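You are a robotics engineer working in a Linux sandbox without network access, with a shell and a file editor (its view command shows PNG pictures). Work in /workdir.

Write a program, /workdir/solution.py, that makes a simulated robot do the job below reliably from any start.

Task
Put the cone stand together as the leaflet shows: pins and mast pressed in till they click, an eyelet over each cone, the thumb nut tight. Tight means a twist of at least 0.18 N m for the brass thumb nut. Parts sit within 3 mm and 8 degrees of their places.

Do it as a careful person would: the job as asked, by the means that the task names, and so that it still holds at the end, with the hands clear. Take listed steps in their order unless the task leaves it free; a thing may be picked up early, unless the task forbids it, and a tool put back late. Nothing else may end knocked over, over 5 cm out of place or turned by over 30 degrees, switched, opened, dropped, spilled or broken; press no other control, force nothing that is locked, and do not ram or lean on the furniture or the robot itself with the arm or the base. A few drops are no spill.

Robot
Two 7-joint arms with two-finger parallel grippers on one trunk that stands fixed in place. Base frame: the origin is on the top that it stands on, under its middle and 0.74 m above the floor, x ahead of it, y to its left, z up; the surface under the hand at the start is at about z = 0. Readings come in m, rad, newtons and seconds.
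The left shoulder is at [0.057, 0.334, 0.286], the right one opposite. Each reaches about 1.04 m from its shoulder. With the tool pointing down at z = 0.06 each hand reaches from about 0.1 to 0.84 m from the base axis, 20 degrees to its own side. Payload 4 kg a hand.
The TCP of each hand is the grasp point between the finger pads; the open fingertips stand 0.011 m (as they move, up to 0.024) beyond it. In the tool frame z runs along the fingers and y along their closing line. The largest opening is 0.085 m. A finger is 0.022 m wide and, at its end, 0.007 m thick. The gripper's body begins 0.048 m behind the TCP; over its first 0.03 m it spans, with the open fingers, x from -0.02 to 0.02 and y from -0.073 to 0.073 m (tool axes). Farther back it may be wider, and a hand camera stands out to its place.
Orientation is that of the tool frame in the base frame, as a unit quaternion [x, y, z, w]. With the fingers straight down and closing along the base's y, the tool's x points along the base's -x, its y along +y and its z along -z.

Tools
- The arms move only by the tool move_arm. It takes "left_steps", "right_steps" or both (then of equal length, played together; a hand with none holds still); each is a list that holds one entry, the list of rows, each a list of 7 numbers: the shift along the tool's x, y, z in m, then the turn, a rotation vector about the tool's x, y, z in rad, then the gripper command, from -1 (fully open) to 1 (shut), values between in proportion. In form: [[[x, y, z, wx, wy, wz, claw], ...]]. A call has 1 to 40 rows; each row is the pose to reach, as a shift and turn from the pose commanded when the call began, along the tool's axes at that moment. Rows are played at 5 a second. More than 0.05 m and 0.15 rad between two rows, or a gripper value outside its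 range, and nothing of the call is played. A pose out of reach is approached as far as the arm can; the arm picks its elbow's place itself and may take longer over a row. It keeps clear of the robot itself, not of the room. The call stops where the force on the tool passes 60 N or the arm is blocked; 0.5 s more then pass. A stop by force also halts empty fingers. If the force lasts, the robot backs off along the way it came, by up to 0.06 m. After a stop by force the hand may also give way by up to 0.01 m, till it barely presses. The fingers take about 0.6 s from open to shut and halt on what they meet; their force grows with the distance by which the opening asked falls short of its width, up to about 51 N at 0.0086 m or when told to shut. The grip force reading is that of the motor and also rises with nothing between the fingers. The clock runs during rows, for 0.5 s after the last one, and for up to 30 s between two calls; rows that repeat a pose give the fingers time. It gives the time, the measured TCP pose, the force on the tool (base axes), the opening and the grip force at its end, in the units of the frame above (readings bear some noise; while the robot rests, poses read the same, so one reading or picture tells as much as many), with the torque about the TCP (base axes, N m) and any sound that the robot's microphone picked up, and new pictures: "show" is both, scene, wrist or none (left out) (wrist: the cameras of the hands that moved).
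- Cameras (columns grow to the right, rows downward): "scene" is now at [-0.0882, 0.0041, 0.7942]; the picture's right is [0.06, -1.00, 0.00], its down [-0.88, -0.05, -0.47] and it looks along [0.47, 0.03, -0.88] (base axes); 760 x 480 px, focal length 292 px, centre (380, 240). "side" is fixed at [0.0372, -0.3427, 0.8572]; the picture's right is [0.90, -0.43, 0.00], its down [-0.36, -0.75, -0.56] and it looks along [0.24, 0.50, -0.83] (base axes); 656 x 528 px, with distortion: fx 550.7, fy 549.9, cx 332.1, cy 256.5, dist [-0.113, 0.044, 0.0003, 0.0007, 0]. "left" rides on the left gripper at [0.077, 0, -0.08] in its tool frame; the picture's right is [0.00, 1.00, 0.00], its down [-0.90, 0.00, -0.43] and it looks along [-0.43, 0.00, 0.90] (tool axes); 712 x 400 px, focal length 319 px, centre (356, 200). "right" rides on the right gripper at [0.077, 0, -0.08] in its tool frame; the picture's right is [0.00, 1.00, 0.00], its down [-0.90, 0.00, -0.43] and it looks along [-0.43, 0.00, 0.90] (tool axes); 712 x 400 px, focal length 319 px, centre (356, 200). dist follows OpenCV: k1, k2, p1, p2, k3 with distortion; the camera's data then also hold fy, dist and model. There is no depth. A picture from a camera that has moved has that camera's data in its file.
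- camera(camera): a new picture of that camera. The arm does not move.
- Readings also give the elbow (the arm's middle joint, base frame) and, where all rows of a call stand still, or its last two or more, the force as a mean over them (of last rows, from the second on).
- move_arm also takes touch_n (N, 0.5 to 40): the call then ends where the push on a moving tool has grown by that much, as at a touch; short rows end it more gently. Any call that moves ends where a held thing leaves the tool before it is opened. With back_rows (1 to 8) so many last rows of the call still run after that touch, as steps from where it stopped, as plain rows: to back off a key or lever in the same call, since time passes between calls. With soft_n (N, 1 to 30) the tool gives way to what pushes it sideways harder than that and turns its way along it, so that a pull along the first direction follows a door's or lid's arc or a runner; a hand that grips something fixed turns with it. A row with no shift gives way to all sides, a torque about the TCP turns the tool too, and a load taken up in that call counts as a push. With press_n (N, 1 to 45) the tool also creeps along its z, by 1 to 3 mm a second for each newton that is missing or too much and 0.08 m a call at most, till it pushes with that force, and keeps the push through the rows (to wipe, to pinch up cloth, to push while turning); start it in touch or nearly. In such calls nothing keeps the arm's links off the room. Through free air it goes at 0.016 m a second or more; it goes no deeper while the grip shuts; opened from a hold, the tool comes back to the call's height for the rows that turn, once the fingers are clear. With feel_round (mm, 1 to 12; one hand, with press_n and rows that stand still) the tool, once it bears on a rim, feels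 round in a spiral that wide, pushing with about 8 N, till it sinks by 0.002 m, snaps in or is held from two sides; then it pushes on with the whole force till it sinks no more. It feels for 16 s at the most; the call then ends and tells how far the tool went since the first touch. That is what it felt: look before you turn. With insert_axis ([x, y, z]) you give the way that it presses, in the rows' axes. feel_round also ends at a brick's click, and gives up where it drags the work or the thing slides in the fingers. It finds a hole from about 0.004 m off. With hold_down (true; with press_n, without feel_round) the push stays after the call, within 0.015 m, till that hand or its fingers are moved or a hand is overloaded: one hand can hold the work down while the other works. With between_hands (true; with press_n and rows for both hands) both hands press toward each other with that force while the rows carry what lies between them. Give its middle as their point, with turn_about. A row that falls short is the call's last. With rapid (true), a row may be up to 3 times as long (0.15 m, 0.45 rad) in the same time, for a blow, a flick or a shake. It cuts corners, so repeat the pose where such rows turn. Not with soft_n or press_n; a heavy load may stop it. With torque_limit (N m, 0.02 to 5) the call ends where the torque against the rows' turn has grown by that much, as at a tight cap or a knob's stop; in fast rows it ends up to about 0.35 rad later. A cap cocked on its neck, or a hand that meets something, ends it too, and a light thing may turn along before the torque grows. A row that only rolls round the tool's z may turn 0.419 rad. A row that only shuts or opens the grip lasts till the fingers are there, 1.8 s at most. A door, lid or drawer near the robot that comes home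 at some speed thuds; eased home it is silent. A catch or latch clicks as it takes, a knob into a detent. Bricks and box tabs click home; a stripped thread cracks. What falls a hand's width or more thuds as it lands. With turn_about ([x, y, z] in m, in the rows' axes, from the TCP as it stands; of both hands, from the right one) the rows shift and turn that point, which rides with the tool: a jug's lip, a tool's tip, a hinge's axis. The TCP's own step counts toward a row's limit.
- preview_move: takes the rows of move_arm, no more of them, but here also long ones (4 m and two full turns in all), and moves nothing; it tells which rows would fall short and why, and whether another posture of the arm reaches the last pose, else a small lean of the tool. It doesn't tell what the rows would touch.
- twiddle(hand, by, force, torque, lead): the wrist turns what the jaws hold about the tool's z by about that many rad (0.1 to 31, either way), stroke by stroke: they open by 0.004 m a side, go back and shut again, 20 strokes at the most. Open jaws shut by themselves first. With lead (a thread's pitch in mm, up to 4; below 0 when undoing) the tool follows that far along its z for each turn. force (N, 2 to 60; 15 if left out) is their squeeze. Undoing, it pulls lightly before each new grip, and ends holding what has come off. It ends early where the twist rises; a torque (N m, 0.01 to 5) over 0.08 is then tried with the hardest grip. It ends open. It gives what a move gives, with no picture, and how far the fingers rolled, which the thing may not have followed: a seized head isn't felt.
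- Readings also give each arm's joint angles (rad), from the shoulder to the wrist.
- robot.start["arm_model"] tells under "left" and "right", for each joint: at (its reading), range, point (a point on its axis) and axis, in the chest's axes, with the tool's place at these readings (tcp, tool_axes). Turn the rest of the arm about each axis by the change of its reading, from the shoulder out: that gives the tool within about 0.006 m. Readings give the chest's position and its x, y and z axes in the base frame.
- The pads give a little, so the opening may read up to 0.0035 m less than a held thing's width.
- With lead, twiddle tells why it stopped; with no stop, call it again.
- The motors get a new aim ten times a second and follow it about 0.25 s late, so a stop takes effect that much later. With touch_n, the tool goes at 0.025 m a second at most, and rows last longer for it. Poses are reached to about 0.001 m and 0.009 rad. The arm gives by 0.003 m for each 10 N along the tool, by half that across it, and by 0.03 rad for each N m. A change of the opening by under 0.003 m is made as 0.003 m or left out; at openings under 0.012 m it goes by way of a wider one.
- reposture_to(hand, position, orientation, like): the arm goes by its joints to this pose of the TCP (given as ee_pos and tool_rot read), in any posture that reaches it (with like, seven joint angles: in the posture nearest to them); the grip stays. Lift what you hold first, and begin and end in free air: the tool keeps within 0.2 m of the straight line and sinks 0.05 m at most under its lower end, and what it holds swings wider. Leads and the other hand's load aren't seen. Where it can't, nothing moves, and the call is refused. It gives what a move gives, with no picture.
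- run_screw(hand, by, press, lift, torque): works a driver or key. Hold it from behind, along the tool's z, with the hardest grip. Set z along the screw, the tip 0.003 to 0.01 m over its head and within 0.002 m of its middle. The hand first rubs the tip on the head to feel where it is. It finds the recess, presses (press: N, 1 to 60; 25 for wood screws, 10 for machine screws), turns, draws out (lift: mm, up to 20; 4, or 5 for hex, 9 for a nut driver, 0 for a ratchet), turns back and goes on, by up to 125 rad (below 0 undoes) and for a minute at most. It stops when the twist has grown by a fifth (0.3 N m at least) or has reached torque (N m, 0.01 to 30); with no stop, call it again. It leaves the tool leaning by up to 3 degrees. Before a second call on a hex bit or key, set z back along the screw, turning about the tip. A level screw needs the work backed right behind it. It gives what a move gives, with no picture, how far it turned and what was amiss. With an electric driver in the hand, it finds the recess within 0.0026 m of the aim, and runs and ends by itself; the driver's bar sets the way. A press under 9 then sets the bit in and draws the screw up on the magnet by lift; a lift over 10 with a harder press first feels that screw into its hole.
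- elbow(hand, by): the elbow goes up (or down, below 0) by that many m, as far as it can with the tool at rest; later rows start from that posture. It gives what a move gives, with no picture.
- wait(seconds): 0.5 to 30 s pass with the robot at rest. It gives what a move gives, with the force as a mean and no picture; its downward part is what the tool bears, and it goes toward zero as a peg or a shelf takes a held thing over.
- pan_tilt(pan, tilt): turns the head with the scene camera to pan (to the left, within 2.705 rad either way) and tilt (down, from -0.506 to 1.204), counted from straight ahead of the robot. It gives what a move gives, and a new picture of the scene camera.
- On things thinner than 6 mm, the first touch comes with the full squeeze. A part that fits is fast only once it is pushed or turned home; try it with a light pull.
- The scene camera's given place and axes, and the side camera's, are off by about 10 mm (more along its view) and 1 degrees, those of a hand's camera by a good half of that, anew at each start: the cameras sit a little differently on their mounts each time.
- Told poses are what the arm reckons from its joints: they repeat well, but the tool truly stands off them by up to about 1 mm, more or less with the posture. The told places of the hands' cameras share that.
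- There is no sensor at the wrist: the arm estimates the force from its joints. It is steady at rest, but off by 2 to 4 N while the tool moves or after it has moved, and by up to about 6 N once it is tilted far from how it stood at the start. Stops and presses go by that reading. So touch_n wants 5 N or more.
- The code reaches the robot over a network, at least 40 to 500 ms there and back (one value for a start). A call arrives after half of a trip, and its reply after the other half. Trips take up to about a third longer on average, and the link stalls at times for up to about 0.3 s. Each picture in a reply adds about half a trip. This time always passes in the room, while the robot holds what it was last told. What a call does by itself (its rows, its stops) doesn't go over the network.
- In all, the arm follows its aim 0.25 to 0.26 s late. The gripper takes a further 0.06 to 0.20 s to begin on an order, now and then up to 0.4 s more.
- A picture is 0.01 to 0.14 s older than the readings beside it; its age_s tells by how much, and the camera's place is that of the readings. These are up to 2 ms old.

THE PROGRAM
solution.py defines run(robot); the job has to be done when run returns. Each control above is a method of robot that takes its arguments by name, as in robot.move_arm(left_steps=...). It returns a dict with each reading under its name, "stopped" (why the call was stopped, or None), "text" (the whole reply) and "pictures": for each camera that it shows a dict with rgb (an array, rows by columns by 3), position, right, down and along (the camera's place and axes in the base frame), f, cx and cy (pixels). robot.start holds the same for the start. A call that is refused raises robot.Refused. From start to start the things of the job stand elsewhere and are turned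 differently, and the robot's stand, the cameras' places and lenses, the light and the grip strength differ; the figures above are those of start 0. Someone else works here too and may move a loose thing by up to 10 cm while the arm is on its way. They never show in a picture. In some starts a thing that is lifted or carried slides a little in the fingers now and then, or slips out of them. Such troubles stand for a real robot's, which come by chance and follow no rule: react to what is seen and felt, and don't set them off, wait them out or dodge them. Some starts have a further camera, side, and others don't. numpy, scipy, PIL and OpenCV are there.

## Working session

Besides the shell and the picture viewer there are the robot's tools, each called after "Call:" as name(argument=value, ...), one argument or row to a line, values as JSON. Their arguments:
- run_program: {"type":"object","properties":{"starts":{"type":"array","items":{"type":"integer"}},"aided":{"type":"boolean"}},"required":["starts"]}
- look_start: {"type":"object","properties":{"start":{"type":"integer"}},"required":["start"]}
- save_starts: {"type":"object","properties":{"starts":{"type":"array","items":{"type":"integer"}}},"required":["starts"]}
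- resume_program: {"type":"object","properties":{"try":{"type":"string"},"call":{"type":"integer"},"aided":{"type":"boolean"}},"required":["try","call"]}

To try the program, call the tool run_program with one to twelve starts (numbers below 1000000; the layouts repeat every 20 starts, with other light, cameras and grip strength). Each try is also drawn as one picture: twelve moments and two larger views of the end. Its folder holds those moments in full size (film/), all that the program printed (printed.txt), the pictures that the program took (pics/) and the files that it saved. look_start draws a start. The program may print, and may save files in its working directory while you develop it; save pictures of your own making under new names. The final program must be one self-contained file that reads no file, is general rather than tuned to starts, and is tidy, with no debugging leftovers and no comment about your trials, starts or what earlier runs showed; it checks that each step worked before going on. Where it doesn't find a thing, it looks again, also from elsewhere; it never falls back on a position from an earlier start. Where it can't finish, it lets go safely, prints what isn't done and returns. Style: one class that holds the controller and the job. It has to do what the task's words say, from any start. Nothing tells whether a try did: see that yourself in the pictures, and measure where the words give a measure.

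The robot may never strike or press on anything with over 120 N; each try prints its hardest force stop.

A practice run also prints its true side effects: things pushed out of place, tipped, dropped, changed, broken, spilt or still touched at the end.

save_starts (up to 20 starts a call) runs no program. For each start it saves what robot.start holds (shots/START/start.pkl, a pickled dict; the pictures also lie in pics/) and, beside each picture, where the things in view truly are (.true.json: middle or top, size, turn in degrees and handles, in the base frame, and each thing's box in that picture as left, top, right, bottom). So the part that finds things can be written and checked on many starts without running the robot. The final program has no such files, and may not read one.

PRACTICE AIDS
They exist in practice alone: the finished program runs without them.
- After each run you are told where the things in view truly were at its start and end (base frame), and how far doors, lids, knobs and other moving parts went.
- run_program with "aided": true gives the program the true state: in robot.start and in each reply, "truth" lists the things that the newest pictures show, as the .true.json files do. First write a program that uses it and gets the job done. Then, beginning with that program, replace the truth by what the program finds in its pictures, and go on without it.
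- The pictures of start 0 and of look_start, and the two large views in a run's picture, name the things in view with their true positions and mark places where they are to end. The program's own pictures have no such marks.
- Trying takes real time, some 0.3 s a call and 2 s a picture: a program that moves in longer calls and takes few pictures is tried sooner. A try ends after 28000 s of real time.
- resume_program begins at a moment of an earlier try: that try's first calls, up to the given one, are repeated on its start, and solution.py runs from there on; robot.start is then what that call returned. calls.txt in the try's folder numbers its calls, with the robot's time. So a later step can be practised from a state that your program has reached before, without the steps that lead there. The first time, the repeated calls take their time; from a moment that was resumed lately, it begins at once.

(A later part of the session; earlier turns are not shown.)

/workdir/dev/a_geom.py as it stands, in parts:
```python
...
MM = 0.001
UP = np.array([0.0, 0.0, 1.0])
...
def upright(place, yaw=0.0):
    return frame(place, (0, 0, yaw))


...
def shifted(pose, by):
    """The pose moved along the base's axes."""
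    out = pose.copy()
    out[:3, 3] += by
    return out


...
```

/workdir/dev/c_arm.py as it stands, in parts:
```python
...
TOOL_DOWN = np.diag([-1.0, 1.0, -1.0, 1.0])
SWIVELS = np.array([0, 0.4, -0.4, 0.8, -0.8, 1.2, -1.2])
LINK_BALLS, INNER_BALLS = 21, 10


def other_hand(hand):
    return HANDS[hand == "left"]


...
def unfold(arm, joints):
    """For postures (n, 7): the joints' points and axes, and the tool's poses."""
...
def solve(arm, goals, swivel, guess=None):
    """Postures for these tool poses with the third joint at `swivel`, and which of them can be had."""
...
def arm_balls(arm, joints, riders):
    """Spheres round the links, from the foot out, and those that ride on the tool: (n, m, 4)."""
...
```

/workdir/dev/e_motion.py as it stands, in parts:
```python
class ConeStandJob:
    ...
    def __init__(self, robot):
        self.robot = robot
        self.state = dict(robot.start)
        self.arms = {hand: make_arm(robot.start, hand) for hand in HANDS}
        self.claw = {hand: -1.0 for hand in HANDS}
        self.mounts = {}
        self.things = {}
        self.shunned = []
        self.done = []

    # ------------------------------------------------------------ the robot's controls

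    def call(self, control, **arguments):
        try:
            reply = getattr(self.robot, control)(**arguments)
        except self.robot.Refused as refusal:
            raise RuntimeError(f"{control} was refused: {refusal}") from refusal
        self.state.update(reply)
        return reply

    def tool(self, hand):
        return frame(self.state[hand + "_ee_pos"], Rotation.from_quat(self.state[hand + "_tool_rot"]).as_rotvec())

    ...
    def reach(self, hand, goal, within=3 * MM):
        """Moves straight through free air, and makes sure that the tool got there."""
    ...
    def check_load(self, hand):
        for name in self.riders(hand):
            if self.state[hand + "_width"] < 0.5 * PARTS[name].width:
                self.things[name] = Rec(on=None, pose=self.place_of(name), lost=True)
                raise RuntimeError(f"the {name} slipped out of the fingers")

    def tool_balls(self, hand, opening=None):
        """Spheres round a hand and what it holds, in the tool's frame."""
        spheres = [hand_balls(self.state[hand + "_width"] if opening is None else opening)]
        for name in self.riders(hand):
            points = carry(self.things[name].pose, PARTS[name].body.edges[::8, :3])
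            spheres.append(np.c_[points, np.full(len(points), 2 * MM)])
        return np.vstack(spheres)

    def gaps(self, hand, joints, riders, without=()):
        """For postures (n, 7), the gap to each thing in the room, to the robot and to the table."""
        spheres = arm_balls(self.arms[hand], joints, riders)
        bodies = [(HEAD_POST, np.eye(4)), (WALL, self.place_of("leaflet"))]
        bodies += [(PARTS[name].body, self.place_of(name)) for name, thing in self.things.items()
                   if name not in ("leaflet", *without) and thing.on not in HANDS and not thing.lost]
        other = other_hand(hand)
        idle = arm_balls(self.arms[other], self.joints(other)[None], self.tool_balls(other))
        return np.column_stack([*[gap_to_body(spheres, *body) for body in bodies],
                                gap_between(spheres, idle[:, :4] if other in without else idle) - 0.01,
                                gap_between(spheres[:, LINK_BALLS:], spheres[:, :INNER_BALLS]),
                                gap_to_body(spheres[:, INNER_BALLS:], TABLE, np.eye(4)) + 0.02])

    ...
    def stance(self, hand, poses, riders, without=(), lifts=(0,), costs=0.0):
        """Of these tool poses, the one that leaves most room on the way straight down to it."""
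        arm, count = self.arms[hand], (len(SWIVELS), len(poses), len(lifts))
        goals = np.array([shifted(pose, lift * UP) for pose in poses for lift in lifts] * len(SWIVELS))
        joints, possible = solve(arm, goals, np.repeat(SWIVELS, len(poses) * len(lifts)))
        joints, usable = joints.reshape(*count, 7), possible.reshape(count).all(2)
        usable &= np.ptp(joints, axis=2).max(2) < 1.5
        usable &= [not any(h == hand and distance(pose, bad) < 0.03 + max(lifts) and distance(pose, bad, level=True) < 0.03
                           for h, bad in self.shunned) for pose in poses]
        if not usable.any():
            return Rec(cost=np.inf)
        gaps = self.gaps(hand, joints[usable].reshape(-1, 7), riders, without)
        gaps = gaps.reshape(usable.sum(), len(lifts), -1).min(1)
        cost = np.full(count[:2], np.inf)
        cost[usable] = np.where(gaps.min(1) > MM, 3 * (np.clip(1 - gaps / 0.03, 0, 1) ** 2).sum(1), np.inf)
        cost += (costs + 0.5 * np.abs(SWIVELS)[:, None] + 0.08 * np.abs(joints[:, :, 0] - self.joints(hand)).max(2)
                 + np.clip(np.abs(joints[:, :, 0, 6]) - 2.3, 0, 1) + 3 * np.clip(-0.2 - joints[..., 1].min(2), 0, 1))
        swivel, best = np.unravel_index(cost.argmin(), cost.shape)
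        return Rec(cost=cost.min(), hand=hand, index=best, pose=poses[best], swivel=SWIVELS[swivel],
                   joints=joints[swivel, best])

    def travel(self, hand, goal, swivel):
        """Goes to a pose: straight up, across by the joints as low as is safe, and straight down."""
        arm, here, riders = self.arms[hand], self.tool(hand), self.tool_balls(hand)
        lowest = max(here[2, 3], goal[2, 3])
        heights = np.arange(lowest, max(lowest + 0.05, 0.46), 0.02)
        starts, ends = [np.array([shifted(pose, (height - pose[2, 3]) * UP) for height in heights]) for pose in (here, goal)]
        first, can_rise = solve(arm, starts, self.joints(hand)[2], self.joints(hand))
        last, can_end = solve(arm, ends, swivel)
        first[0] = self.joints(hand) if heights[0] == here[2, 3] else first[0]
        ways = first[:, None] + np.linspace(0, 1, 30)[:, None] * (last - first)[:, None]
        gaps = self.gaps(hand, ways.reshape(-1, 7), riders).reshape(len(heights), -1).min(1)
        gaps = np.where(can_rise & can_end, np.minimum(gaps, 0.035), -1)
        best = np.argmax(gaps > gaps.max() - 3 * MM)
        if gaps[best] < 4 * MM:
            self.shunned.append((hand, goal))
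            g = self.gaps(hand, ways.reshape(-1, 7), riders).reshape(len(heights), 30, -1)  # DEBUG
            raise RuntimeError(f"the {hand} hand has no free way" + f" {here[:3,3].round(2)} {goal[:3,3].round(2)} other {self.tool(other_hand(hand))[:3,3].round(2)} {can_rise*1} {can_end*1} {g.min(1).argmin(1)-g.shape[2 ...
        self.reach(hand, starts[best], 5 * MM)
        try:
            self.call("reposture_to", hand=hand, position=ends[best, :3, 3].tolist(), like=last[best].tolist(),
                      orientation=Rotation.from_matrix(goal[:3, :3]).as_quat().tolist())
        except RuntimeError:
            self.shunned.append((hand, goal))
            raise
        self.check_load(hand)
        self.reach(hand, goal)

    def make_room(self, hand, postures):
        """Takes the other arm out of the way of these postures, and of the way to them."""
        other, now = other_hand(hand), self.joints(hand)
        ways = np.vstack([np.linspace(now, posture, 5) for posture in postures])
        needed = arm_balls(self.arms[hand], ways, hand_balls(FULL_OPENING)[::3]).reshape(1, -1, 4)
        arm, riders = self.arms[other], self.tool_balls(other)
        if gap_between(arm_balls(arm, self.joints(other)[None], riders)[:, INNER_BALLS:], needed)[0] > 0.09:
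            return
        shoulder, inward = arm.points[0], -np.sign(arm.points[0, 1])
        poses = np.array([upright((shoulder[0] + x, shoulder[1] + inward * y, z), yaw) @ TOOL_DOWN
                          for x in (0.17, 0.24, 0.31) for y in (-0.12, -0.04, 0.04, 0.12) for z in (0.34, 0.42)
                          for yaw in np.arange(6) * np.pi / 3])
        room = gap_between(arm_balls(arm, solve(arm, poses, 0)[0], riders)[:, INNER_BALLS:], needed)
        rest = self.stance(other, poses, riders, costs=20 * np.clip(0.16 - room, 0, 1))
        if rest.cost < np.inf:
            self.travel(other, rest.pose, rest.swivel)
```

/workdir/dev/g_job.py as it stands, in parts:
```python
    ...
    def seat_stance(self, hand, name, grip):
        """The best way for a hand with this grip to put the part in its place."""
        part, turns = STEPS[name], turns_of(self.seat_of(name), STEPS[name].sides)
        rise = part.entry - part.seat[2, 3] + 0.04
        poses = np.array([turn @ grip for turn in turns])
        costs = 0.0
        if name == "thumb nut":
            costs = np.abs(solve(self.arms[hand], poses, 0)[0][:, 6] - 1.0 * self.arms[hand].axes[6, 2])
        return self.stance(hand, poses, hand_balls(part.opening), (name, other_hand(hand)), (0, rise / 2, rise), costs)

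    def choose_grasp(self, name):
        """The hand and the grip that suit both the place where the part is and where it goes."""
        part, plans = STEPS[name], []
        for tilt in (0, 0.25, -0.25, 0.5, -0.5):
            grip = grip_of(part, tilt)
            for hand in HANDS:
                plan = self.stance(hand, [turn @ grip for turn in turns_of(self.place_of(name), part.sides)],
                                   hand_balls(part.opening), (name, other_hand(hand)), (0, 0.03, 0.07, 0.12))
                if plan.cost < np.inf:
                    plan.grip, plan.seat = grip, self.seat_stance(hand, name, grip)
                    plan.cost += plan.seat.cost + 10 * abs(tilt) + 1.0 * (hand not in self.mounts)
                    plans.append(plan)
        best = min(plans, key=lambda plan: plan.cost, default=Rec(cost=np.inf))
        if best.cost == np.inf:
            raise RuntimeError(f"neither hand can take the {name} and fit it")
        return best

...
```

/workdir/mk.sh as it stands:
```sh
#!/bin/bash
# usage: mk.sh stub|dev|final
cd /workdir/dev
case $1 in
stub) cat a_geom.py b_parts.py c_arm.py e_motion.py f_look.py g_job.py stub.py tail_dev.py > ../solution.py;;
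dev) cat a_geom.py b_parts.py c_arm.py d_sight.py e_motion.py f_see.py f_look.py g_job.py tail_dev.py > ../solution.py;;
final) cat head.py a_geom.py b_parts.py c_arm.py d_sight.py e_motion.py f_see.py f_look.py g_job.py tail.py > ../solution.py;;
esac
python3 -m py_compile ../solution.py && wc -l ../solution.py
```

```bash
cd /workdir; python3 - <<'E'
s=open('dev/e_motion.py').read()
i=s.index('    def travel(');j=s.index('    def make_room(')
s=s[:i]+'''    def room_on_way(self, hand, first, last):
        """The least gap on each of these ways by the joints."""
        ways = first[:, None] + np.linspace(0, 1, 20)[:, None] * (last - first)[:, None]
        return self.gaps(hand, ways.reshape(-1, 7), self.tool_balls(hand)).reshape(len(ways), -1).min(1)

    def route(self, hand, goal, swivel):
        """A free way to a pose, as low as is safe: how far to rise first, and the postures to pass."""
        arm, now, lifts = self.arms[hand], self.joints(hand), np.array([0, 0.03, 0.06, 0.1, 0.14, 0.19])
        first, can_rise = solve(arm, np.array([shifted(self.tool(hand), lift * UP) for lift in lifts]), now[2], now)
        last, can_end = solve(arm, np.array([shifted(goal, lift * UP) for lift in lifts]), swivel)
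        first[0], can_rise[0] = now, True
        up, down = np.nonzero(can_rise[:, None] & can_end)
        if len(up) == 0:
            return None
        room = self.room_on_way(hand, first[up], last[down])
        best = np.argmin(lifts[up] + lifts[down] + 30 * np.clip(0.035 - room, 0, 1))
        way = Rec(rise=lifts[up[best]], drop=lifts[down[best]], postures=[last[down[best]]], room=room[best])
        if way.room < 0.025:
            ends = [np.flatnonzero(possible) for possible in (can_rise, can_end)]
            up, down = [end[np.argmax(np.minimum(self.gaps(hand, joints[end], self.tool_balls(hand)).min(1), 0.04))]
                        for end, joints in zip(ends, (first, last))]
            detours = (first[up] + last[down]) / 2 + np.array(
                [(swing, pitch, 0, bend, 0, -pitch - bend, roll * (last[down, 6] - first[up, 6]))
                 for swing in (0, 0.35, -0.35, 0.7, -0.7) for pitch, bend in ((0, 0), (-0.2, 0), (-0.3, 0.3), (0.15, -0.5))
                 for roll in (0, 0.5, -0.5)])
            detours = detours[(np.abs(detours) < arm.limits[:, 1] - 0.05).all(1) & (detours[:, 1] > -0.35)]
            if len(detours):
                room = np.minimum(self.room_on_way(hand, first[up] + 0 * detours, detours),
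                                  self.room_on_way(hand, detours, last[down] + 0 * detours))
                best = np.argmax(np.minimum(room, 0.035))
                if room[best] > way.room + 5 * MM:
                    way = Rec(rise=lifts[up], drop=lifts[down], postures=[detours[best], last[down]], room=room[best])
        return way if way.room > 4 * MM else None

    def travel(self, hand, goal, swivel):
        """Goes to a pose: straight up, across by the joints, and straight down."""
        way = self.route(hand, goal, swivel)
        self.shunned.append((hand, goal))
        if way is None:
            raise RuntimeError(f"the {hand} hand has no free way")
        self.reach(hand, shifted(self.tool(hand), way.rise * UP), 5 * MM)
        for posture, pose in zip(way.postures, unfold(self.arms[hand], np.array(way.postures))[2]):
            self.call("reposture_to", hand=hand, position=pose[:3, 3].tolist(), like=posture.tolist(),
                      orientation=Rotation.from_matrix(pose[:3, :3]).as_quat().tolist())
        self.shunned.pop()
        self.check_load(hand)
        self.reach(hand, goal)

'''+s[j:]
s=s.replace('''        poses = np.array([upright((shoulder[0] + x, shoulder[1] + inward * y, z), yaw) @ TOOL_DOWN
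                          for x in (0.17, 0.24, 0.31) for y in (-0.12, -0.04, 0.04, 0.12) for z in (0.34, 0.42)
                          for yaw in np.arange(6) * np.pi / 3])''','''        poses = np.array([upright((shoulder[0] + x, shoulder[1] + y, z), yaw) @ TOOL_DOWN
                          for x, y in RESTING_PLACES[other] for z in (0.34, 0.42) for yaw in np.arange(6) * np.pi / 3])''')
s=s.replace("        shoulder, inward = arm.points[0], -np.sign(arm.points[0, 1])\n","        shoulder = arm.points[0]\n")
s=s.replace('''        idle = arm_balls(self.arms[other], self.joints(other)[None], self.tool_balls(other))
''','''        if other in without:
            idle = arm_balls(self.arms[other], np.zeros((1, 7)), riders)[:, :INNER_BALLS + 3]
        else:
            idle = arm_balls(self.arms[other], self.joints(other)[None], self.tool_balls(other))
''').replace("idle[:, :4] if other in without else idle","idle")
s=s.replace("+ 3 * np.clip(-0.2 - joints[..., 1].min(2), 0, 1))","+ 3 * np.clip(-0.2 - joints[..., 1].min(2), 0, 1)\n                 + 4 * np.clip(1.0 - joints[..., 3].min(2), 0, 1))")
s=s.replace("        self.done = []\n","        self.done = []\n        self.busy = None\n")
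s=s.replace("        other, now = other_hand(hand), self.joints(hand)\n","        other, now, self.busy = other_hand(hand), self.joints(hand), hand\n")
open('dev/e_motion.py','w').write(s)
s=open('dev/c_arm.py').read()
s=s.replace("LINK_BALLS, INNER_BALLS = 21, 10\n","""LINK_BALLS, INNER_BALLS = 21, 10
# Where an idle hand may wait, from its shoulder. The right one has the room's corner beside it.
RESTING_PLACES = {"left": [(x, y) for x in (0.02, 0.12, 0.22, 0.3) for y in (0.02, 0.14, 0.25)],
                  "right": [(x, y) for x in (0.15, 0.22, 0.3) for y in (-0.12, -0.04, 0.04, 0.12)]}
""")
open('dev/c_arm.py','w').write(s)
s=open('dev/g_job.py').read()
s=s.replace("+ 1.0 * (hand not in self.mounts)","+ 1.5 * (hand not in self.mounts) + 1.0 * (hand != self.busy)")
s=s.replace("(0, rise / 2, rise), costs)","(0, rise / 2, max(rise, 0.09)), costs)")
s=s.replace('''                    plans.append(plan)
''','''                    plans.append(plan)
            if min((plan.cost for plan in plans), default=np.inf) < 4:
                break
''')
open('dev/g_job.py','w').write(s)
E
./mk.sh stub; export OMP_NUM_THREADS=1; (timeout 550 python3 fake.py 0 1 2 3 4 5 6 7 8 9 > /tmp/a.txt 2>&1 &  timeout 550 python3 fake.py 10 11 12 13 14 15 16 17 18 19 > /tmp/b.txt 2>&1; wait); cat /tmp/a.txt /tmp/b.txt
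```

```text
924 ../solution.py
0 first:r 4.4 | second:r 5.5 | red:r 1.2 | gold:r 1.2 | mast:r 0.1 | guide:l 1.0 | thumb:l 2.4 t 259 cpu 16 moves 25 zmax 0.42
1 first:l 4.2 | second:l 5.6 | red:l 2.1 | gold:l 1.1 | mast:l 0.0 | guide:r 1.1 | thumb:r 4.6 tilt0.25 t 266 cpu 20 moves 31 zmax 0.42
2 first:l 4.4 sw-0.4 | second:l 6.4 tilt0.25 | red:l 1.1 | gold:r 1.1 | mast:l 1.2 | guide:l 1.0 | thumb:l 2.2 t 221 cpu 13 moves 26 zmax 0.42
3 first:r 4.6 | second:r 6.3 tilt0.25 | red:r 1.1 | gold:r 1.1 | mast:l 0.2 | guide:l 3.5 | thumb:r 3.1 t 237 cpu 13 moves 25 zmax 0.42
4 first:l 4.4 | second:l 5.5 | red:l 2.1 | gold:l 1.1 | mast:l 0.1 | guide:l 3.9 | thumb:l 2.3 sw0.8 t 209 cpu 14 moves 23 zmax 0.44
5 first:r 4.4 sw-0.4 | second:r 5.5 | red:r 1.1 | gold:r 1.1 | mast:r 0.1 | guide:r 0.9 | thumb:r 1.9 t 178 cpu 10 moves 19 zmax 0.42
6 first:r 4.4 | second:r 5.6 | red:r 1.2 | gold:r 1.1 | mast:r 0.1 | guide:r 3.9 tilt0.25 | thumb:r 1.3 t 210 cpu 12 moves 19 zmax 0.42
7 first:l 4.8 sw-0.4 | second:l 5.8 | red:l 1.2 | gold:l 1.1 | mast:l 0.1 | guide:r 2.6 | thumb:r 1.6 t 271 cpu 17 moves 33 zmax 0.52
8 first:r 6.7 | second:r 7.6 tilt0.25 | red:r 1.1 | gold:r 1.1 | mast:l 0.2 | guide:l 1.0 | thumb:l 1.7 t 228 cpu 12 moves 26 zmax 0.42
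9 first:r 4.5 | second:r 6.1 | red:r 1.1 | gold:r 1.2 | mast:r 2.3 | guide:l 0.9 | thumb:l 2.7 t 278 cpu 16 moves 26 zmax 0.48
10 first:r 4.4 | second:r 6.2 | red:r 1.1 | gold:r 1.1 | mast:l 0.1 | guide:l 1.4 | thumb:l 2.2 t 246 cpu 16 moves 26 zmax 0.42
11 first:l 4.3 | second:l 5.5 | red:l 1.2 | gold:l 1.2 | mast:l 0.0 | FAIL neither hand can take the guide bar and fit it t 157 cpu 13 moves 17 zmax 0.52
12 first:r 4.4 | second:r 5.6 | red:r 1.4 | gold:r 1.1 | mast:r 0.5 | guide:r 0.9 | thumb:r 2.1 t 209 cpu 12 moves 19 zmax 0.42
13 first:r 4.4 | second:r 5.5 | red:r 1.1 | gold:r 1.1 | mast:r 1.4 | guide:r 0.9 | thumb:r 2.3 t 212 cpu 13 moves 19 zmax 0.34
14 first:l 4.4 | second:l 5.5 | red:l 1.1 | gold:l 1.1 | mast:l 0.1 | guide:l 3.8 tilt0.25 | thumb:l 4.4 t 202 cpu 15 moves 20 zmax 0.42
15 first:l 6.5 tilt0.25 | second:l 5.8 sw-0.4 | red:r 1.1 | gold:r 1.1 | mast:l 1.2 | guide:l 1.6 | thumb:l 2.0 t 233 cpu 16 moves 29 zmax 0.49
16 first:r 4.9 | second:r 6.3 tilt0.25 | red:r 1.2 | gold:r 1.1 | mast:l 0.2 | guide:l 1.0 | thumb:l 2.2 t 239 cpu 13 moves 25 zmax 0.42
17 first:r 4.3 | second:r 5.6 | red:r 2.5 sw-0.4 | gold:r 1.7 | mast:r 0.4 | guide:l 1.3 | thumb:l 2.7 t 258 cpu 15 moves 24 zmax 0.42
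18 first:r 6.5 | second:r 6.5 | red:r 1.2 | gold:r 1.1 | mast:r 1.7 | guide:l 1.0 | thumb:l 2.2 t 255 cpu 13 moves 25 zmax 0.42
19 first:r 4.4 | second:r 5.7 | red:r 1.3 | gold:r 1.4 | mast:r 1.8 | guide:r 0.9 | thumb:r 2.9 t 214 cpu 13 moves 19 zmax 0.34
```

```bash
cd /workdir; sed -i 's/+ 10 \* abs(tilt)/+ 20 * abs(tilt)/' dev/g_job.py; ./mk.sh stub
```

```text
924 ../solution.py
```

Call:
run_program(
  starts=[0,1],
  aided=true,
)

```text
start 0: the program ran to its end; ended at 684 s after 267 calls; force stops 0; side effects: none; picture: runs/009_start0/film.png
truly, at the start (base frame, m): cone stand base middle [0.24, 0.018, 0.018], turned -131.0 degrees; red thread cone middle [0.245, 0.225, 0.033], turned -58.0 degrees; gold thread cone middle [0.421, -0.011, 0.033], turned 49.0 degrees; thread guide bar middle [0.203, -0.183, 0.005], turned -88.0 degrees; spool pin middle [0.334, 0.151, 0.057], turned 66.0 degrees; spool pin middle [0.384, 0.128, 0.057], turned 66.0 degrees; square mast middle [0.434, 0.106, 0.101], turned -114.0 degrees; brass thumb nut middle [0.317, -0.04, 0.009], turned -104.0 degrees; cone stand leaflet middle [0.467, -0.156, 0.133], turned -135.0 degrees; red small triangle patch middle [0.571, 0.414, 0.01], turned -135.0 degrees; parts block middle [0.384, 0.128, 0.016], turned -24.0 degrees; yellow large triangle patch middle [0.665, 0.395, 0.01], turned -138.0 degrees; blue large triangle patch middle [0.704, 0.314, 0.01], turned -133.0 degrees; red small triangle patch middle [0.631, 0.474, 0.01], turned -135.0 degrees; blue large triangle patch middle [0.775, 0.272, 0.01], turned -133.0 degrees; red small triangle patch middle [0.691, 0.534, 0.01], turned -135.0 degrees
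truly, at the end (base frame, m): cone stand base middle [0.241, 0.018, 0.018], turned -135.0 degrees; red thread cone middle [0.28, 0.057, 0.059], turned 152.0 degrees; gold thread cone middle [0.202, -0.02, 0.059], turned -40.0 degrees; thread guide bar middle [0.241, 0.018, 0.186], turned -135.0 degrees; spool pin middle [0.28, 0.057, 0.048], turned 48.0 degrees; spool pin middle [0.202, -0.021, 0.048], turned 106.0 degrees; square mast middle [0.241, 0.018, 0.104], turned -135.0 degrees; brass thumb nut middle [0.241, 0.018, 0.199], turned -27.0 degrees; parts block middle [0.384, 0.128, 0.016], turned -24.0 degrees; cone stand leaflet middle [0.467, -0.156, 0.133], turned -135.0 degrees
first pin right heard [ 4.9 -2.5  0. ] t 115.3
second pin right heard [-3.5  3.2  0. ] t 204.8
red cone right  [ 1.1  0.1 -0. ] t 260.9
gold cone right  [-0.1  0.9 -0. ] t 313.6
mast right heard [ 0. -1.  0.] t 364.9
guide bar left  [ 0.   0.  -0.5] t 442.8
  !! moved thumb nut [ 0.317 -0.04   0.   ] [ 0.279 -0.089  0.   ] t 457.1
twist 0.26
thumb nut left  [ 0.   0.  -0.5] t 684.3

start 1: the program ran to its end; ended at 678 s after 271 calls; force stops 0; side effects: none; picture: runs/009_start1/film.png
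truly, at the start (base frame, m): cone stand base middle [0.283, 0.036, 0.018], turned 78.0 degrees; red thread cone middle [0.002, -0.211, 0.033], turned 20.0 degrees; gold thread cone middle [0.102, -0.131, 0.033], turned 6.0 degrees; thread guide bar middle [0.103, 0.119, 0.005], turned 53.0 degrees; spool pin middle [0.395, 0.238, 0.057], turned 29.0 degrees; spool pin middle [0.422, 0.19, 0.057], turned 29.0 degrees; square mast middle [0.448, 0.142, 0.101], turned -151.0 degrees; brass thumb nut middle [0.148, 0.256, 0.009], turned 77.0 degrees; cone stand leaflet middle [0.48, -0.08, 0.133], turned -136.0 degrees; parts block middle [0.422, 0.19, 0.016], turned -61.0 degrees; red small triangle patch middle [0.535, 0.45, 0.01], turned -135.0 degrees; blue large triangle patch middle [0.669, 0.349, 0.01], turned -133.0 degrees; yellow large triangle patch middle [0.63, 0.431, 0.01], turned -138.0 degrees
truly, at the end (base frame, m): cone stand base middle [0.282, 0.036, 0.018], turned 77.0 degrees; red thread cone middle [0.271, -0.017, 0.059], turned 112.0 degrees; gold thread cone middle [0.294, 0.09, 0.059], turned 54.0 degrees; thread guide bar middle [0.282, 0.036, 0.186], turned 77.0 degrees; spool pin middle [0.27, -0.018, 0.048], turned -58.0 degrees; spool pin middle [0.294, 0.09, 0.048], turned 2.0 degrees; square mast middle [0.282, 0.036, 0.104], turned 167.0 degrees; brass thumb nut middle [0.282, 0.036, 0.199], turned 152.0 degrees; cone stand leaflet middle [0.48, -0.08, 0.133], turned -136.0 degrees; parts block middle [0.422, 0.19, 0.016], turned -61.0 degrees
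first pin left heard [-0.6 -0.2  0. ] t 91.3
second pin left heard [-0.4 -0.8  0. ] t 144.6
red cone left  [ 0.4  0.8 -0. ] t 215.7
gold cone left  [-0.4  0.2 -0. ] t 269.1
  !! load mast [-0.3  0.1 -1.6] tilt 0 t 295.2
mast left heard [-1.  0.  0.] t 318.9
guide bar right  [ 0.   0.  -0.5] t 400.6
  !! load thumb nut [-0.  -1.3  0.8] tilt 1 t 436.1
twist 0.3
thumb nut right  [ 0.   0.  -0.5] t 677.5
```

```bash
cd /workdir; sed -n 1,75p runs/009_start0/log.txt | cut -c1-230
```

```text
1 t 6 cpu 2.8 _run_code/fit/pick/make_room/travel reposture_to l  [0.1798, 0.5801, 0.3398] w 0.0852 F [-1.4, 1.1, -1.8] Mz -0.05 dq 0.07 q [-1.196, -0.075, -0.061, 1.824, -0.005, 1.391, 2.18] 
2 t 9 cpu 0.2 _run_code/fit/pick/calibrate/travel reposture_to r  [0.24, 0.0181, 0.2501] w 0.0852 F [0.6, 0.5, -0.1] Mz 0.02 dq 0.00 q [1.091, 0.257, 0.002, 1.751, 0.0, 1.133, 2.398] 
3 cpu 0.0 shot 1 right _run_code/fit/pick/calibrate/look
4 t 16 cpu 0.3 _run_code/fit/pick/calibrate/travel reposture_to r  [0.2395, 0.0179, 0.1298] w 0.0852 F [-0.2, 0.9, 1.5] Mz 0.08 dq 0.02 q [1.073, 0.435, -0.024, 1.948, 0.016, 0.763, 0.642] 
5 cpu 0.0 shot 2 right _run_code/fit/pick/calibrate/look
6 t 21 cpu 0.4 _run_code/fit/pick/calibrate/travel reposture_to r  [0.24, 0.0177, 0.2099] w 0.0852 F [-0.2, 0.5, 0.1] Mz -0.11 dq 0.01 q [1.084, 0.3, -0.005, 1.834, 0.0, 1.002, -0.737] 
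7 cpu 0.0 shot 3 right _run_code/fit/pick/calibrate/look
8 t 26 cpu 0.3 _run_code/fit/pick/calibrate/travel reposture_to r  [0.2401, 0.0181, 0.1299] w 0.0852 F [-0.9, 1.0, 2.3] Mz -0.05 dq 0.02 q [1.105, 0.433, 0.023, 1.951, -0.016, 0.759, -2.115] 
9 cpu 0.0 shot 4 right _run_code/fit/pick/calibrate/look
10 t 30 cpu 2.4 _run_code/fit/pick/close_in/set_fingers move_arm r  [0.2401, 0.018, 0.13] w 0.0284 F [-0.9, 0.6, 2.3] Mz -0.05  
11 t 42 cpu 0.2 _run_code/fit/pick/close_in/travel reposture_to r  [0.3339, 0.1506, 0.1813] w 0.0284 F [-0.4, 0.3, 0.5] Mz -0.04 dq 0.02 q [1.038, 0.679, -0.021, 1.293, 0.014, 1.171, 1.66] 
12 cpu 0.0 shot 5 right _run_code/fit/pick/close_in/look
13 t 44 cpu 0.0 fit/pick/close_in/reach/glide move_arm r  [0.3335, 0.15, 0.1289] w 0.0284 F [-0.3, 1.7, 0.6] Mz 0.01  
14 cpu 0.0 shot 6 right _run_code/fit/pick/close_in/look
15 t 48 cpu 0.0 _run_code/fit/pick/lower/glide move_arm r {'touch_n': 10} [0.3335, 0.1509, 0.0617] w 0.0284 F [-0.7, 2.0, 2.0] Mz 0.15  
16 t 49 cpu 0.0 _run_code/fit/pick/reach/glide move_arm r  [0.3335, 0.1509, 0.0618] w 0.0284 F [-0.2, 2.2, 1.7] Mz 0.11  
17 t 50 cpu 0.0 _run_code/fit/pick/reach/glide move_arm r  [0.3345, 0.1501, 0.0618] w 0.0284 F [-0.5, 2.2, 1.4] Mz 0.03  
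18 t 51 cpu 0.0 _run_code/fit/pick/reach/glide move_arm r  [0.3336, 0.15, 0.0619] w 0.0284 F [-0.1, 2.5, 0.9] Mz 0.04  
19 t 52 cpu 0.0 _run_module_as_main/_run_code/fit/pick/set_fingers move_arm r  [0.3336, 0.15, 0.0619] w 0.008 F [0.0, 2.3, 0.9] Mz 0.02  
20 t 54 cpu 0.0 _run_module_as_main/_run_code/fit/pick/glide move_arm r  [0.3335, 0.1498, 0.1176] w 0.008 F [-0.4, 2.3, -0.9] Mz -0.04  
21 t 56 cpu 0.6 fit/line_up/travel/reach/glide move_arm r  [0.3332, 0.1498, 0.178] w 0.008 F [-0.3, 1.5, -1.0] Mz -0.02  
22 t 58 cpu 0.0 _run_module_as_main/_run_code/fit/line_up/travel reposture_to r  [0.2764, 0.0593, 0.1036] w 0.008 F [0.1, 1.2, 1.3] Mz -0.03 dq 0.03 q [1.082, 0.569, 0.033, 1.81, -0.026, 0.759, 1.386] 
23 cpu 0.0 shot 7 right _run_module_as_main/_run_code/fit/line_up/look
24 t 60 cpu 0.0 _run_code/fit/line_up/reach/glide move_arm r  [0.2759, 0.0592, 0.0711] w 0.008 F [0.4, 0.3, 0.6] Mz 0.09  
25 t 61 cpu 0.0 _run_code/fit/line_up/reach/glide move_arm r  [0.2763, 0.0603, 0.071] w 0.008 F [0.6, -0.4, 0.0] Mz 0.0  
26 t 62 cpu 0.0 _run_code/fit/line_up/reach/glide move_arm r  [0.2762, 0.0591, 0.0708] w 0.008 F [0.4, 0.3, 0.3] Mz 0.0  
27 cpu 0.0 shot 8 right _run_module_as_main/_run_code/fit/line_up/look
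28 t 63 cpu 0.0 _run_code/fit/line_up/reach/glide move_arm r  [0.2754, 0.0595, 0.0709] w 0.008 F [0.7, 0.8, 0.1] Mz 0.02  
29 t 64 cpu 0.0 _run_code/fit/line_up/reach/glide move_arm r  [0.2764, 0.0591, 0.0709] w 0.008 F [1.1, 0.5, 1.0] Mz 0.09  
30 t 65 cpu 0.0 _run_code/fit/line_up/reach/glide move_arm r  [0.2763, 0.0601, 0.0709] w 0.008 F [0.9, 1.2, 1.2] Mz 0.11  
31 t 67 cpu 0.0 _run_code/fit/set_in/sink/press move_arm r {'press_n': 7} [0.2762, 0.0592, 0.062] w 0.008 F [0.2, 0.0, 5.2] Mz 0.1  
32 t 70 cpu 0.0 _run_code/fit/set_in/sink/press move_arm r {'press_n': 7} [0.2762, 0.0593, 0.0615] w 0.008 F [0.0, -0.9, 6.4] Mz 0.09  
33 t 77 cpu 0.0 _run_code/fit/set_in/stir/press move_arm r {'press_n': 6} [0.276, 0.0593, 0.061] w 0.008 F [0.7, -1.1, 6.1] Mz 0.08  
34 t 80 cpu 0.0 _run_code/fit/set_in/sink/press move_arm r {'press_n': 7} [0.276, 0.0593, 0.0609] w 0.008 F [0.3, -1.7, 8.2] Mz 0.08  
35 t 87 cpu 0.0 _run_code/fit/set_in/stir/press move_arm r {'press_n': 6} [0.276, 0.0593, 0.0607] w 0.008 F [0.8, -1.4, 5.8] Mz 0.06  
36 t 90 cpu 0.0 _run_code/fit/set_in/sink/press move_arm r {'press_n': 7} [0.276, 0.0593, 0.0607] w 0.008 F [0.7, -1.6, 5.8] Mz 0.06  
37 t 106 cpu 0.0 _run_module_as_main/_run_code/fit/set_in/press move_arm r {'press_n': 10, 'feel_round': 5} [0.2801, 0.0562, 0.0575] w 0.008 F [-0.1, 9.8, 5.9] Mz -0.03  the right tool went since the first touch: [0.0041, -0.0032,
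38 t 109 cpu 0.0 _run_code/fit/set_in/sink/press move_arm r {'press_n': 7} [0.2801, 0.0563, 0.0575] w 0.008 F [-0.6, 9.4, 6.0] Mz 0.0  
39 t 111 cpu 0.0 _run_code/fit/press_home/sink/press move_arm r {'press_n': 25} [0.2806, 0.056, 0.0527] w 0.008 F [-1.4, 6.7, 21.8] Mz -0.03  heard: snap
40 t 112 cpu 0.0 _run_module_as_main/_run_code/fit/let_go/set_fingers move_arm r  [0.2806, 0.056, 0.0526] w 0.0284 F [0.3, 1.5, 1.7] Mz -0.05  
41 t 114 cpu 0.0 _run_code/fit/let_go/reach/glide move_arm r  [0.2795, 0.0506, 0.1213] w 0.0284 F [0.2, 0.8, -1.3] Mz -0.08  
42 t 115 cpu 0.0 _run_code/fit/let_go/reach/glide move_arm r  [0.2806, 0.0563, 0.1327] w 0.0284 F [1.2, 0.5, -0.6] Mz 0.0  
43 cpu 0.0 shot 9 right _run_module_as_main/_run_code/fit/confirm/look
44 t 119 cpu 2.1 pick/close_in/travel/reach/glide move_arm r  [0.2807, 0.0564, 0.163] w 0.0284 F [0.6, 0.9, -1.0] Mz -0.02  
45 t 121 cpu 0.0 _run_code/fit/pick/close_in/travel reposture_to r  [0.3844, 0.1279, 0.2811] w 0.0284 F [0.1, 1.0, -0.5] Mz 0.04 dq 0.02 q [0.942, 0.632, -0.019, 1.051, 0.012, 1.459, 0.977] 
46 t 123 cpu 0.0 pick/close_in/travel/reach/glide move_arm r  [0.3839, 0.1278, 0.1824] w 0.0284 F [0.3, 1.4, 1.3] Mz 0.03  
47 cpu 0.0 shot 10 right _run_code/fit/pick/close_in/look
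48 t 125 cpu 0.0 fit/pick/close_in/reach/glide move_arm r  [0.3836, 0.128, 0.1287] w 0.0284 F [1.0, 1.1, 1.5] Mz -0.04  
49 cpu 0.0 shot 11 right _run_code/fit/pick/close_in/look
50 t 129 cpu 0.0 _run_code/fit/pick/lower/glide move_arm r {'touch_n': 10} [0.3839, 0.1285, 0.0614] w 0.0284 F [0.3, 1.4, 2.8] Mz -0.01  
51 t 130 cpu 0.0 _run_code/fit/pick/reach/glide move_arm r  [0.3836, 0.1273, 0.0619] w 0.0284 F [0.0, 1.4, 1.6] Mz -0.07  
52 t 131 cpu 0.0 _run_code/fit/pick/reach/glide move_arm r  [0.384, 0.1288, 0.0622] w 0.0284 F [-0.8, 0.9, 0.5] Mz -0.03  
53 t 132 cpu 0.0 _run_code/fit/pick/reach/glide move_arm r  [0.3843, 0.1278, 0.0623] w 0.0284 F [-0.7, 1.4, 0.4] Mz -0.06  
54 t 133 cpu 0.0 _run_module_as_main/_run_code/fit/pick/set_fingers move_arm r  [0.3844, 0.1279, 0.0623] w 0.008 F [-0.5, 1.3, 0.0] Mz -0.07  
55 t 135 cpu 0.0 _run_module_as_main/_run_code/fit/pick/glide move_arm r  [0.3841, 0.1276, 0.117] w 0.008 F [-0.2, 2.0, -0.4] Mz -0.03  
56 t 139 cpu 0.5 fit/line_up/travel/reach/glide move_arm r  [0.3844, 0.1278, 0.3067] w 0.008 F [1.1, 0.4, 0.5] Mz 0.02  
57 t 142 cpu 0.0 _run_module_as_main/_run_code/fit/line_up/travel reposture_to r  [0.2042, -0.0239, 0.1343] w 0.008 F [0.8, 1.6, 0.2] Mz -0.06 dq 0.01 q [1.114, 0.328, -0.014, 2.112, 0.003, 0.702, 1.553] 
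58 t 144 cpu 0.0 fit/line_up/travel/reach/glide move_arm r  [0.2043, -0.0232, 0.1041] w 0.008 F [0.8, 0.4, 1.7] Mz 0.14  
59 cpu 0.0 shot 12 right _run_module_as_main/_run_code/fit/line_up/look
60 t 145 cpu 0.0 _run_code/fit/line_up/reach/glide move_arm r  [0.2051, -0.0237, 0.0714] w 0.008 F [0.3, 1.9, 2.7] Mz -0.07  
61 t 146 cpu 0.0 _run_code/fit/line_up/reach/glide move_arm r  [0.2062, -0.0236, 0.0717] w 0.008 F [0.3, 1.9, 1.6] Mz -0.06  
62 t 147 cpu 0.0 _run_code/fit/line_up/reach/glide move_arm r  [0.2056, -0.0227, 0.0708] w 0.008 F [1.2, 1.6, 0.6] Mz 0.03  
63 cpu 0.0 shot 13 right _run_module_as_main/_run_code/fit/line_up/look
64 t 148 cpu 0.0 _run_code/fit/line_up/reach/glide move_arm r  [0.2057, -0.0234, 0.0718] w 0.008 F [0.4, 1.3, -0.1] Mz 0.04  
65 t 149 cpu 0.0 _run_code/fit/line_up/reach/glide move_arm r  [0.2056, -0.0239, 0.0706] w 0.008 F [0.2, 1.0, 0.4] Mz 0.04  
66 t 150 cpu 0.0 _run_code/fit/line_up/reach/glide move_arm r  [0.2062, -0.0226, 0.0719] w 0.008 F [-0.5, 0.5, -0.6] Mz 0.07  
67 t 152 cpu 0.0 _run_code/fit/set_in/sink/press move_arm r {'press_n': 7} [0.2055, -0.0234, 0.0619] w 0.008 F [-0.8, -0.2, 6.3] Mz 0.03  
68 t 155 cpu 0.0 _run_code/fit/set_in/sink/press move_arm r {'press_n': 7} [0.2056, -0.0233, 0.0613] w 0.008 F [-0.8, -0.3, 6.1] Mz 0.06  
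69 t 162 cpu 0.0 _run_code/fit/set_in/stir/press move_arm r {'press_n': 6} [0.2057, -0.0233, 0.0612] w 0.008 F [-1.8, -0.4, 7.2] Mz 0.07  
70 t 165 cpu 0.0 _run_code/fit/set_in/sink/press move_arm r {'press_n': 7} [0.2057, -0.0233, 0.0612] w 0.008 F [-1.7, -0.5, 6.9] Mz 0.07  
71 t 172 cpu 0.0 _run_code/fit/set_in/stir/press move_arm r {'press_n': 6} [0.2056, -0.0232, 0.061] w 0.008 F [-1.1, 0.6, 4.6] Mz -0.01  
72 t 175 cpu 0.0 _run_code/fit/set_in/sink/press move_arm r {'press_n': 7} [0.2055, -0.0232, 0.0609] w 0.008 F [0.2, 0.3, 6.7] Mz -0.03  
73 t 191 cpu 0.0 _run_module_as_main/_run_code/fit/set_in/press move_arm r {'press_n': 10, 'feel_round': 5} [0.2002, -0.0187, 0.0576] w 0.008 F [-8.7, 0.6, 9.7] Mz 0.01  the right tool went since the first touch: [-0.0051, 0.0045,
74 t 194 cpu 0.0 _run_code/fit/set_in/sink/press move_arm r {'press_n': 7} [0.2014, -0.0186, 0.0573] w 0.008 F [-6.8, -0.6, 7.0] Mz -0.01  
75 t 196 cpu 0.0 _run_code/fit/press_home/sink/press move_arm r {'press_n': 25} [0.2015, -0.0189, 0.0564] w 0.008 F [-8.3, -3.8, 24.5] Mz -0.02  
```

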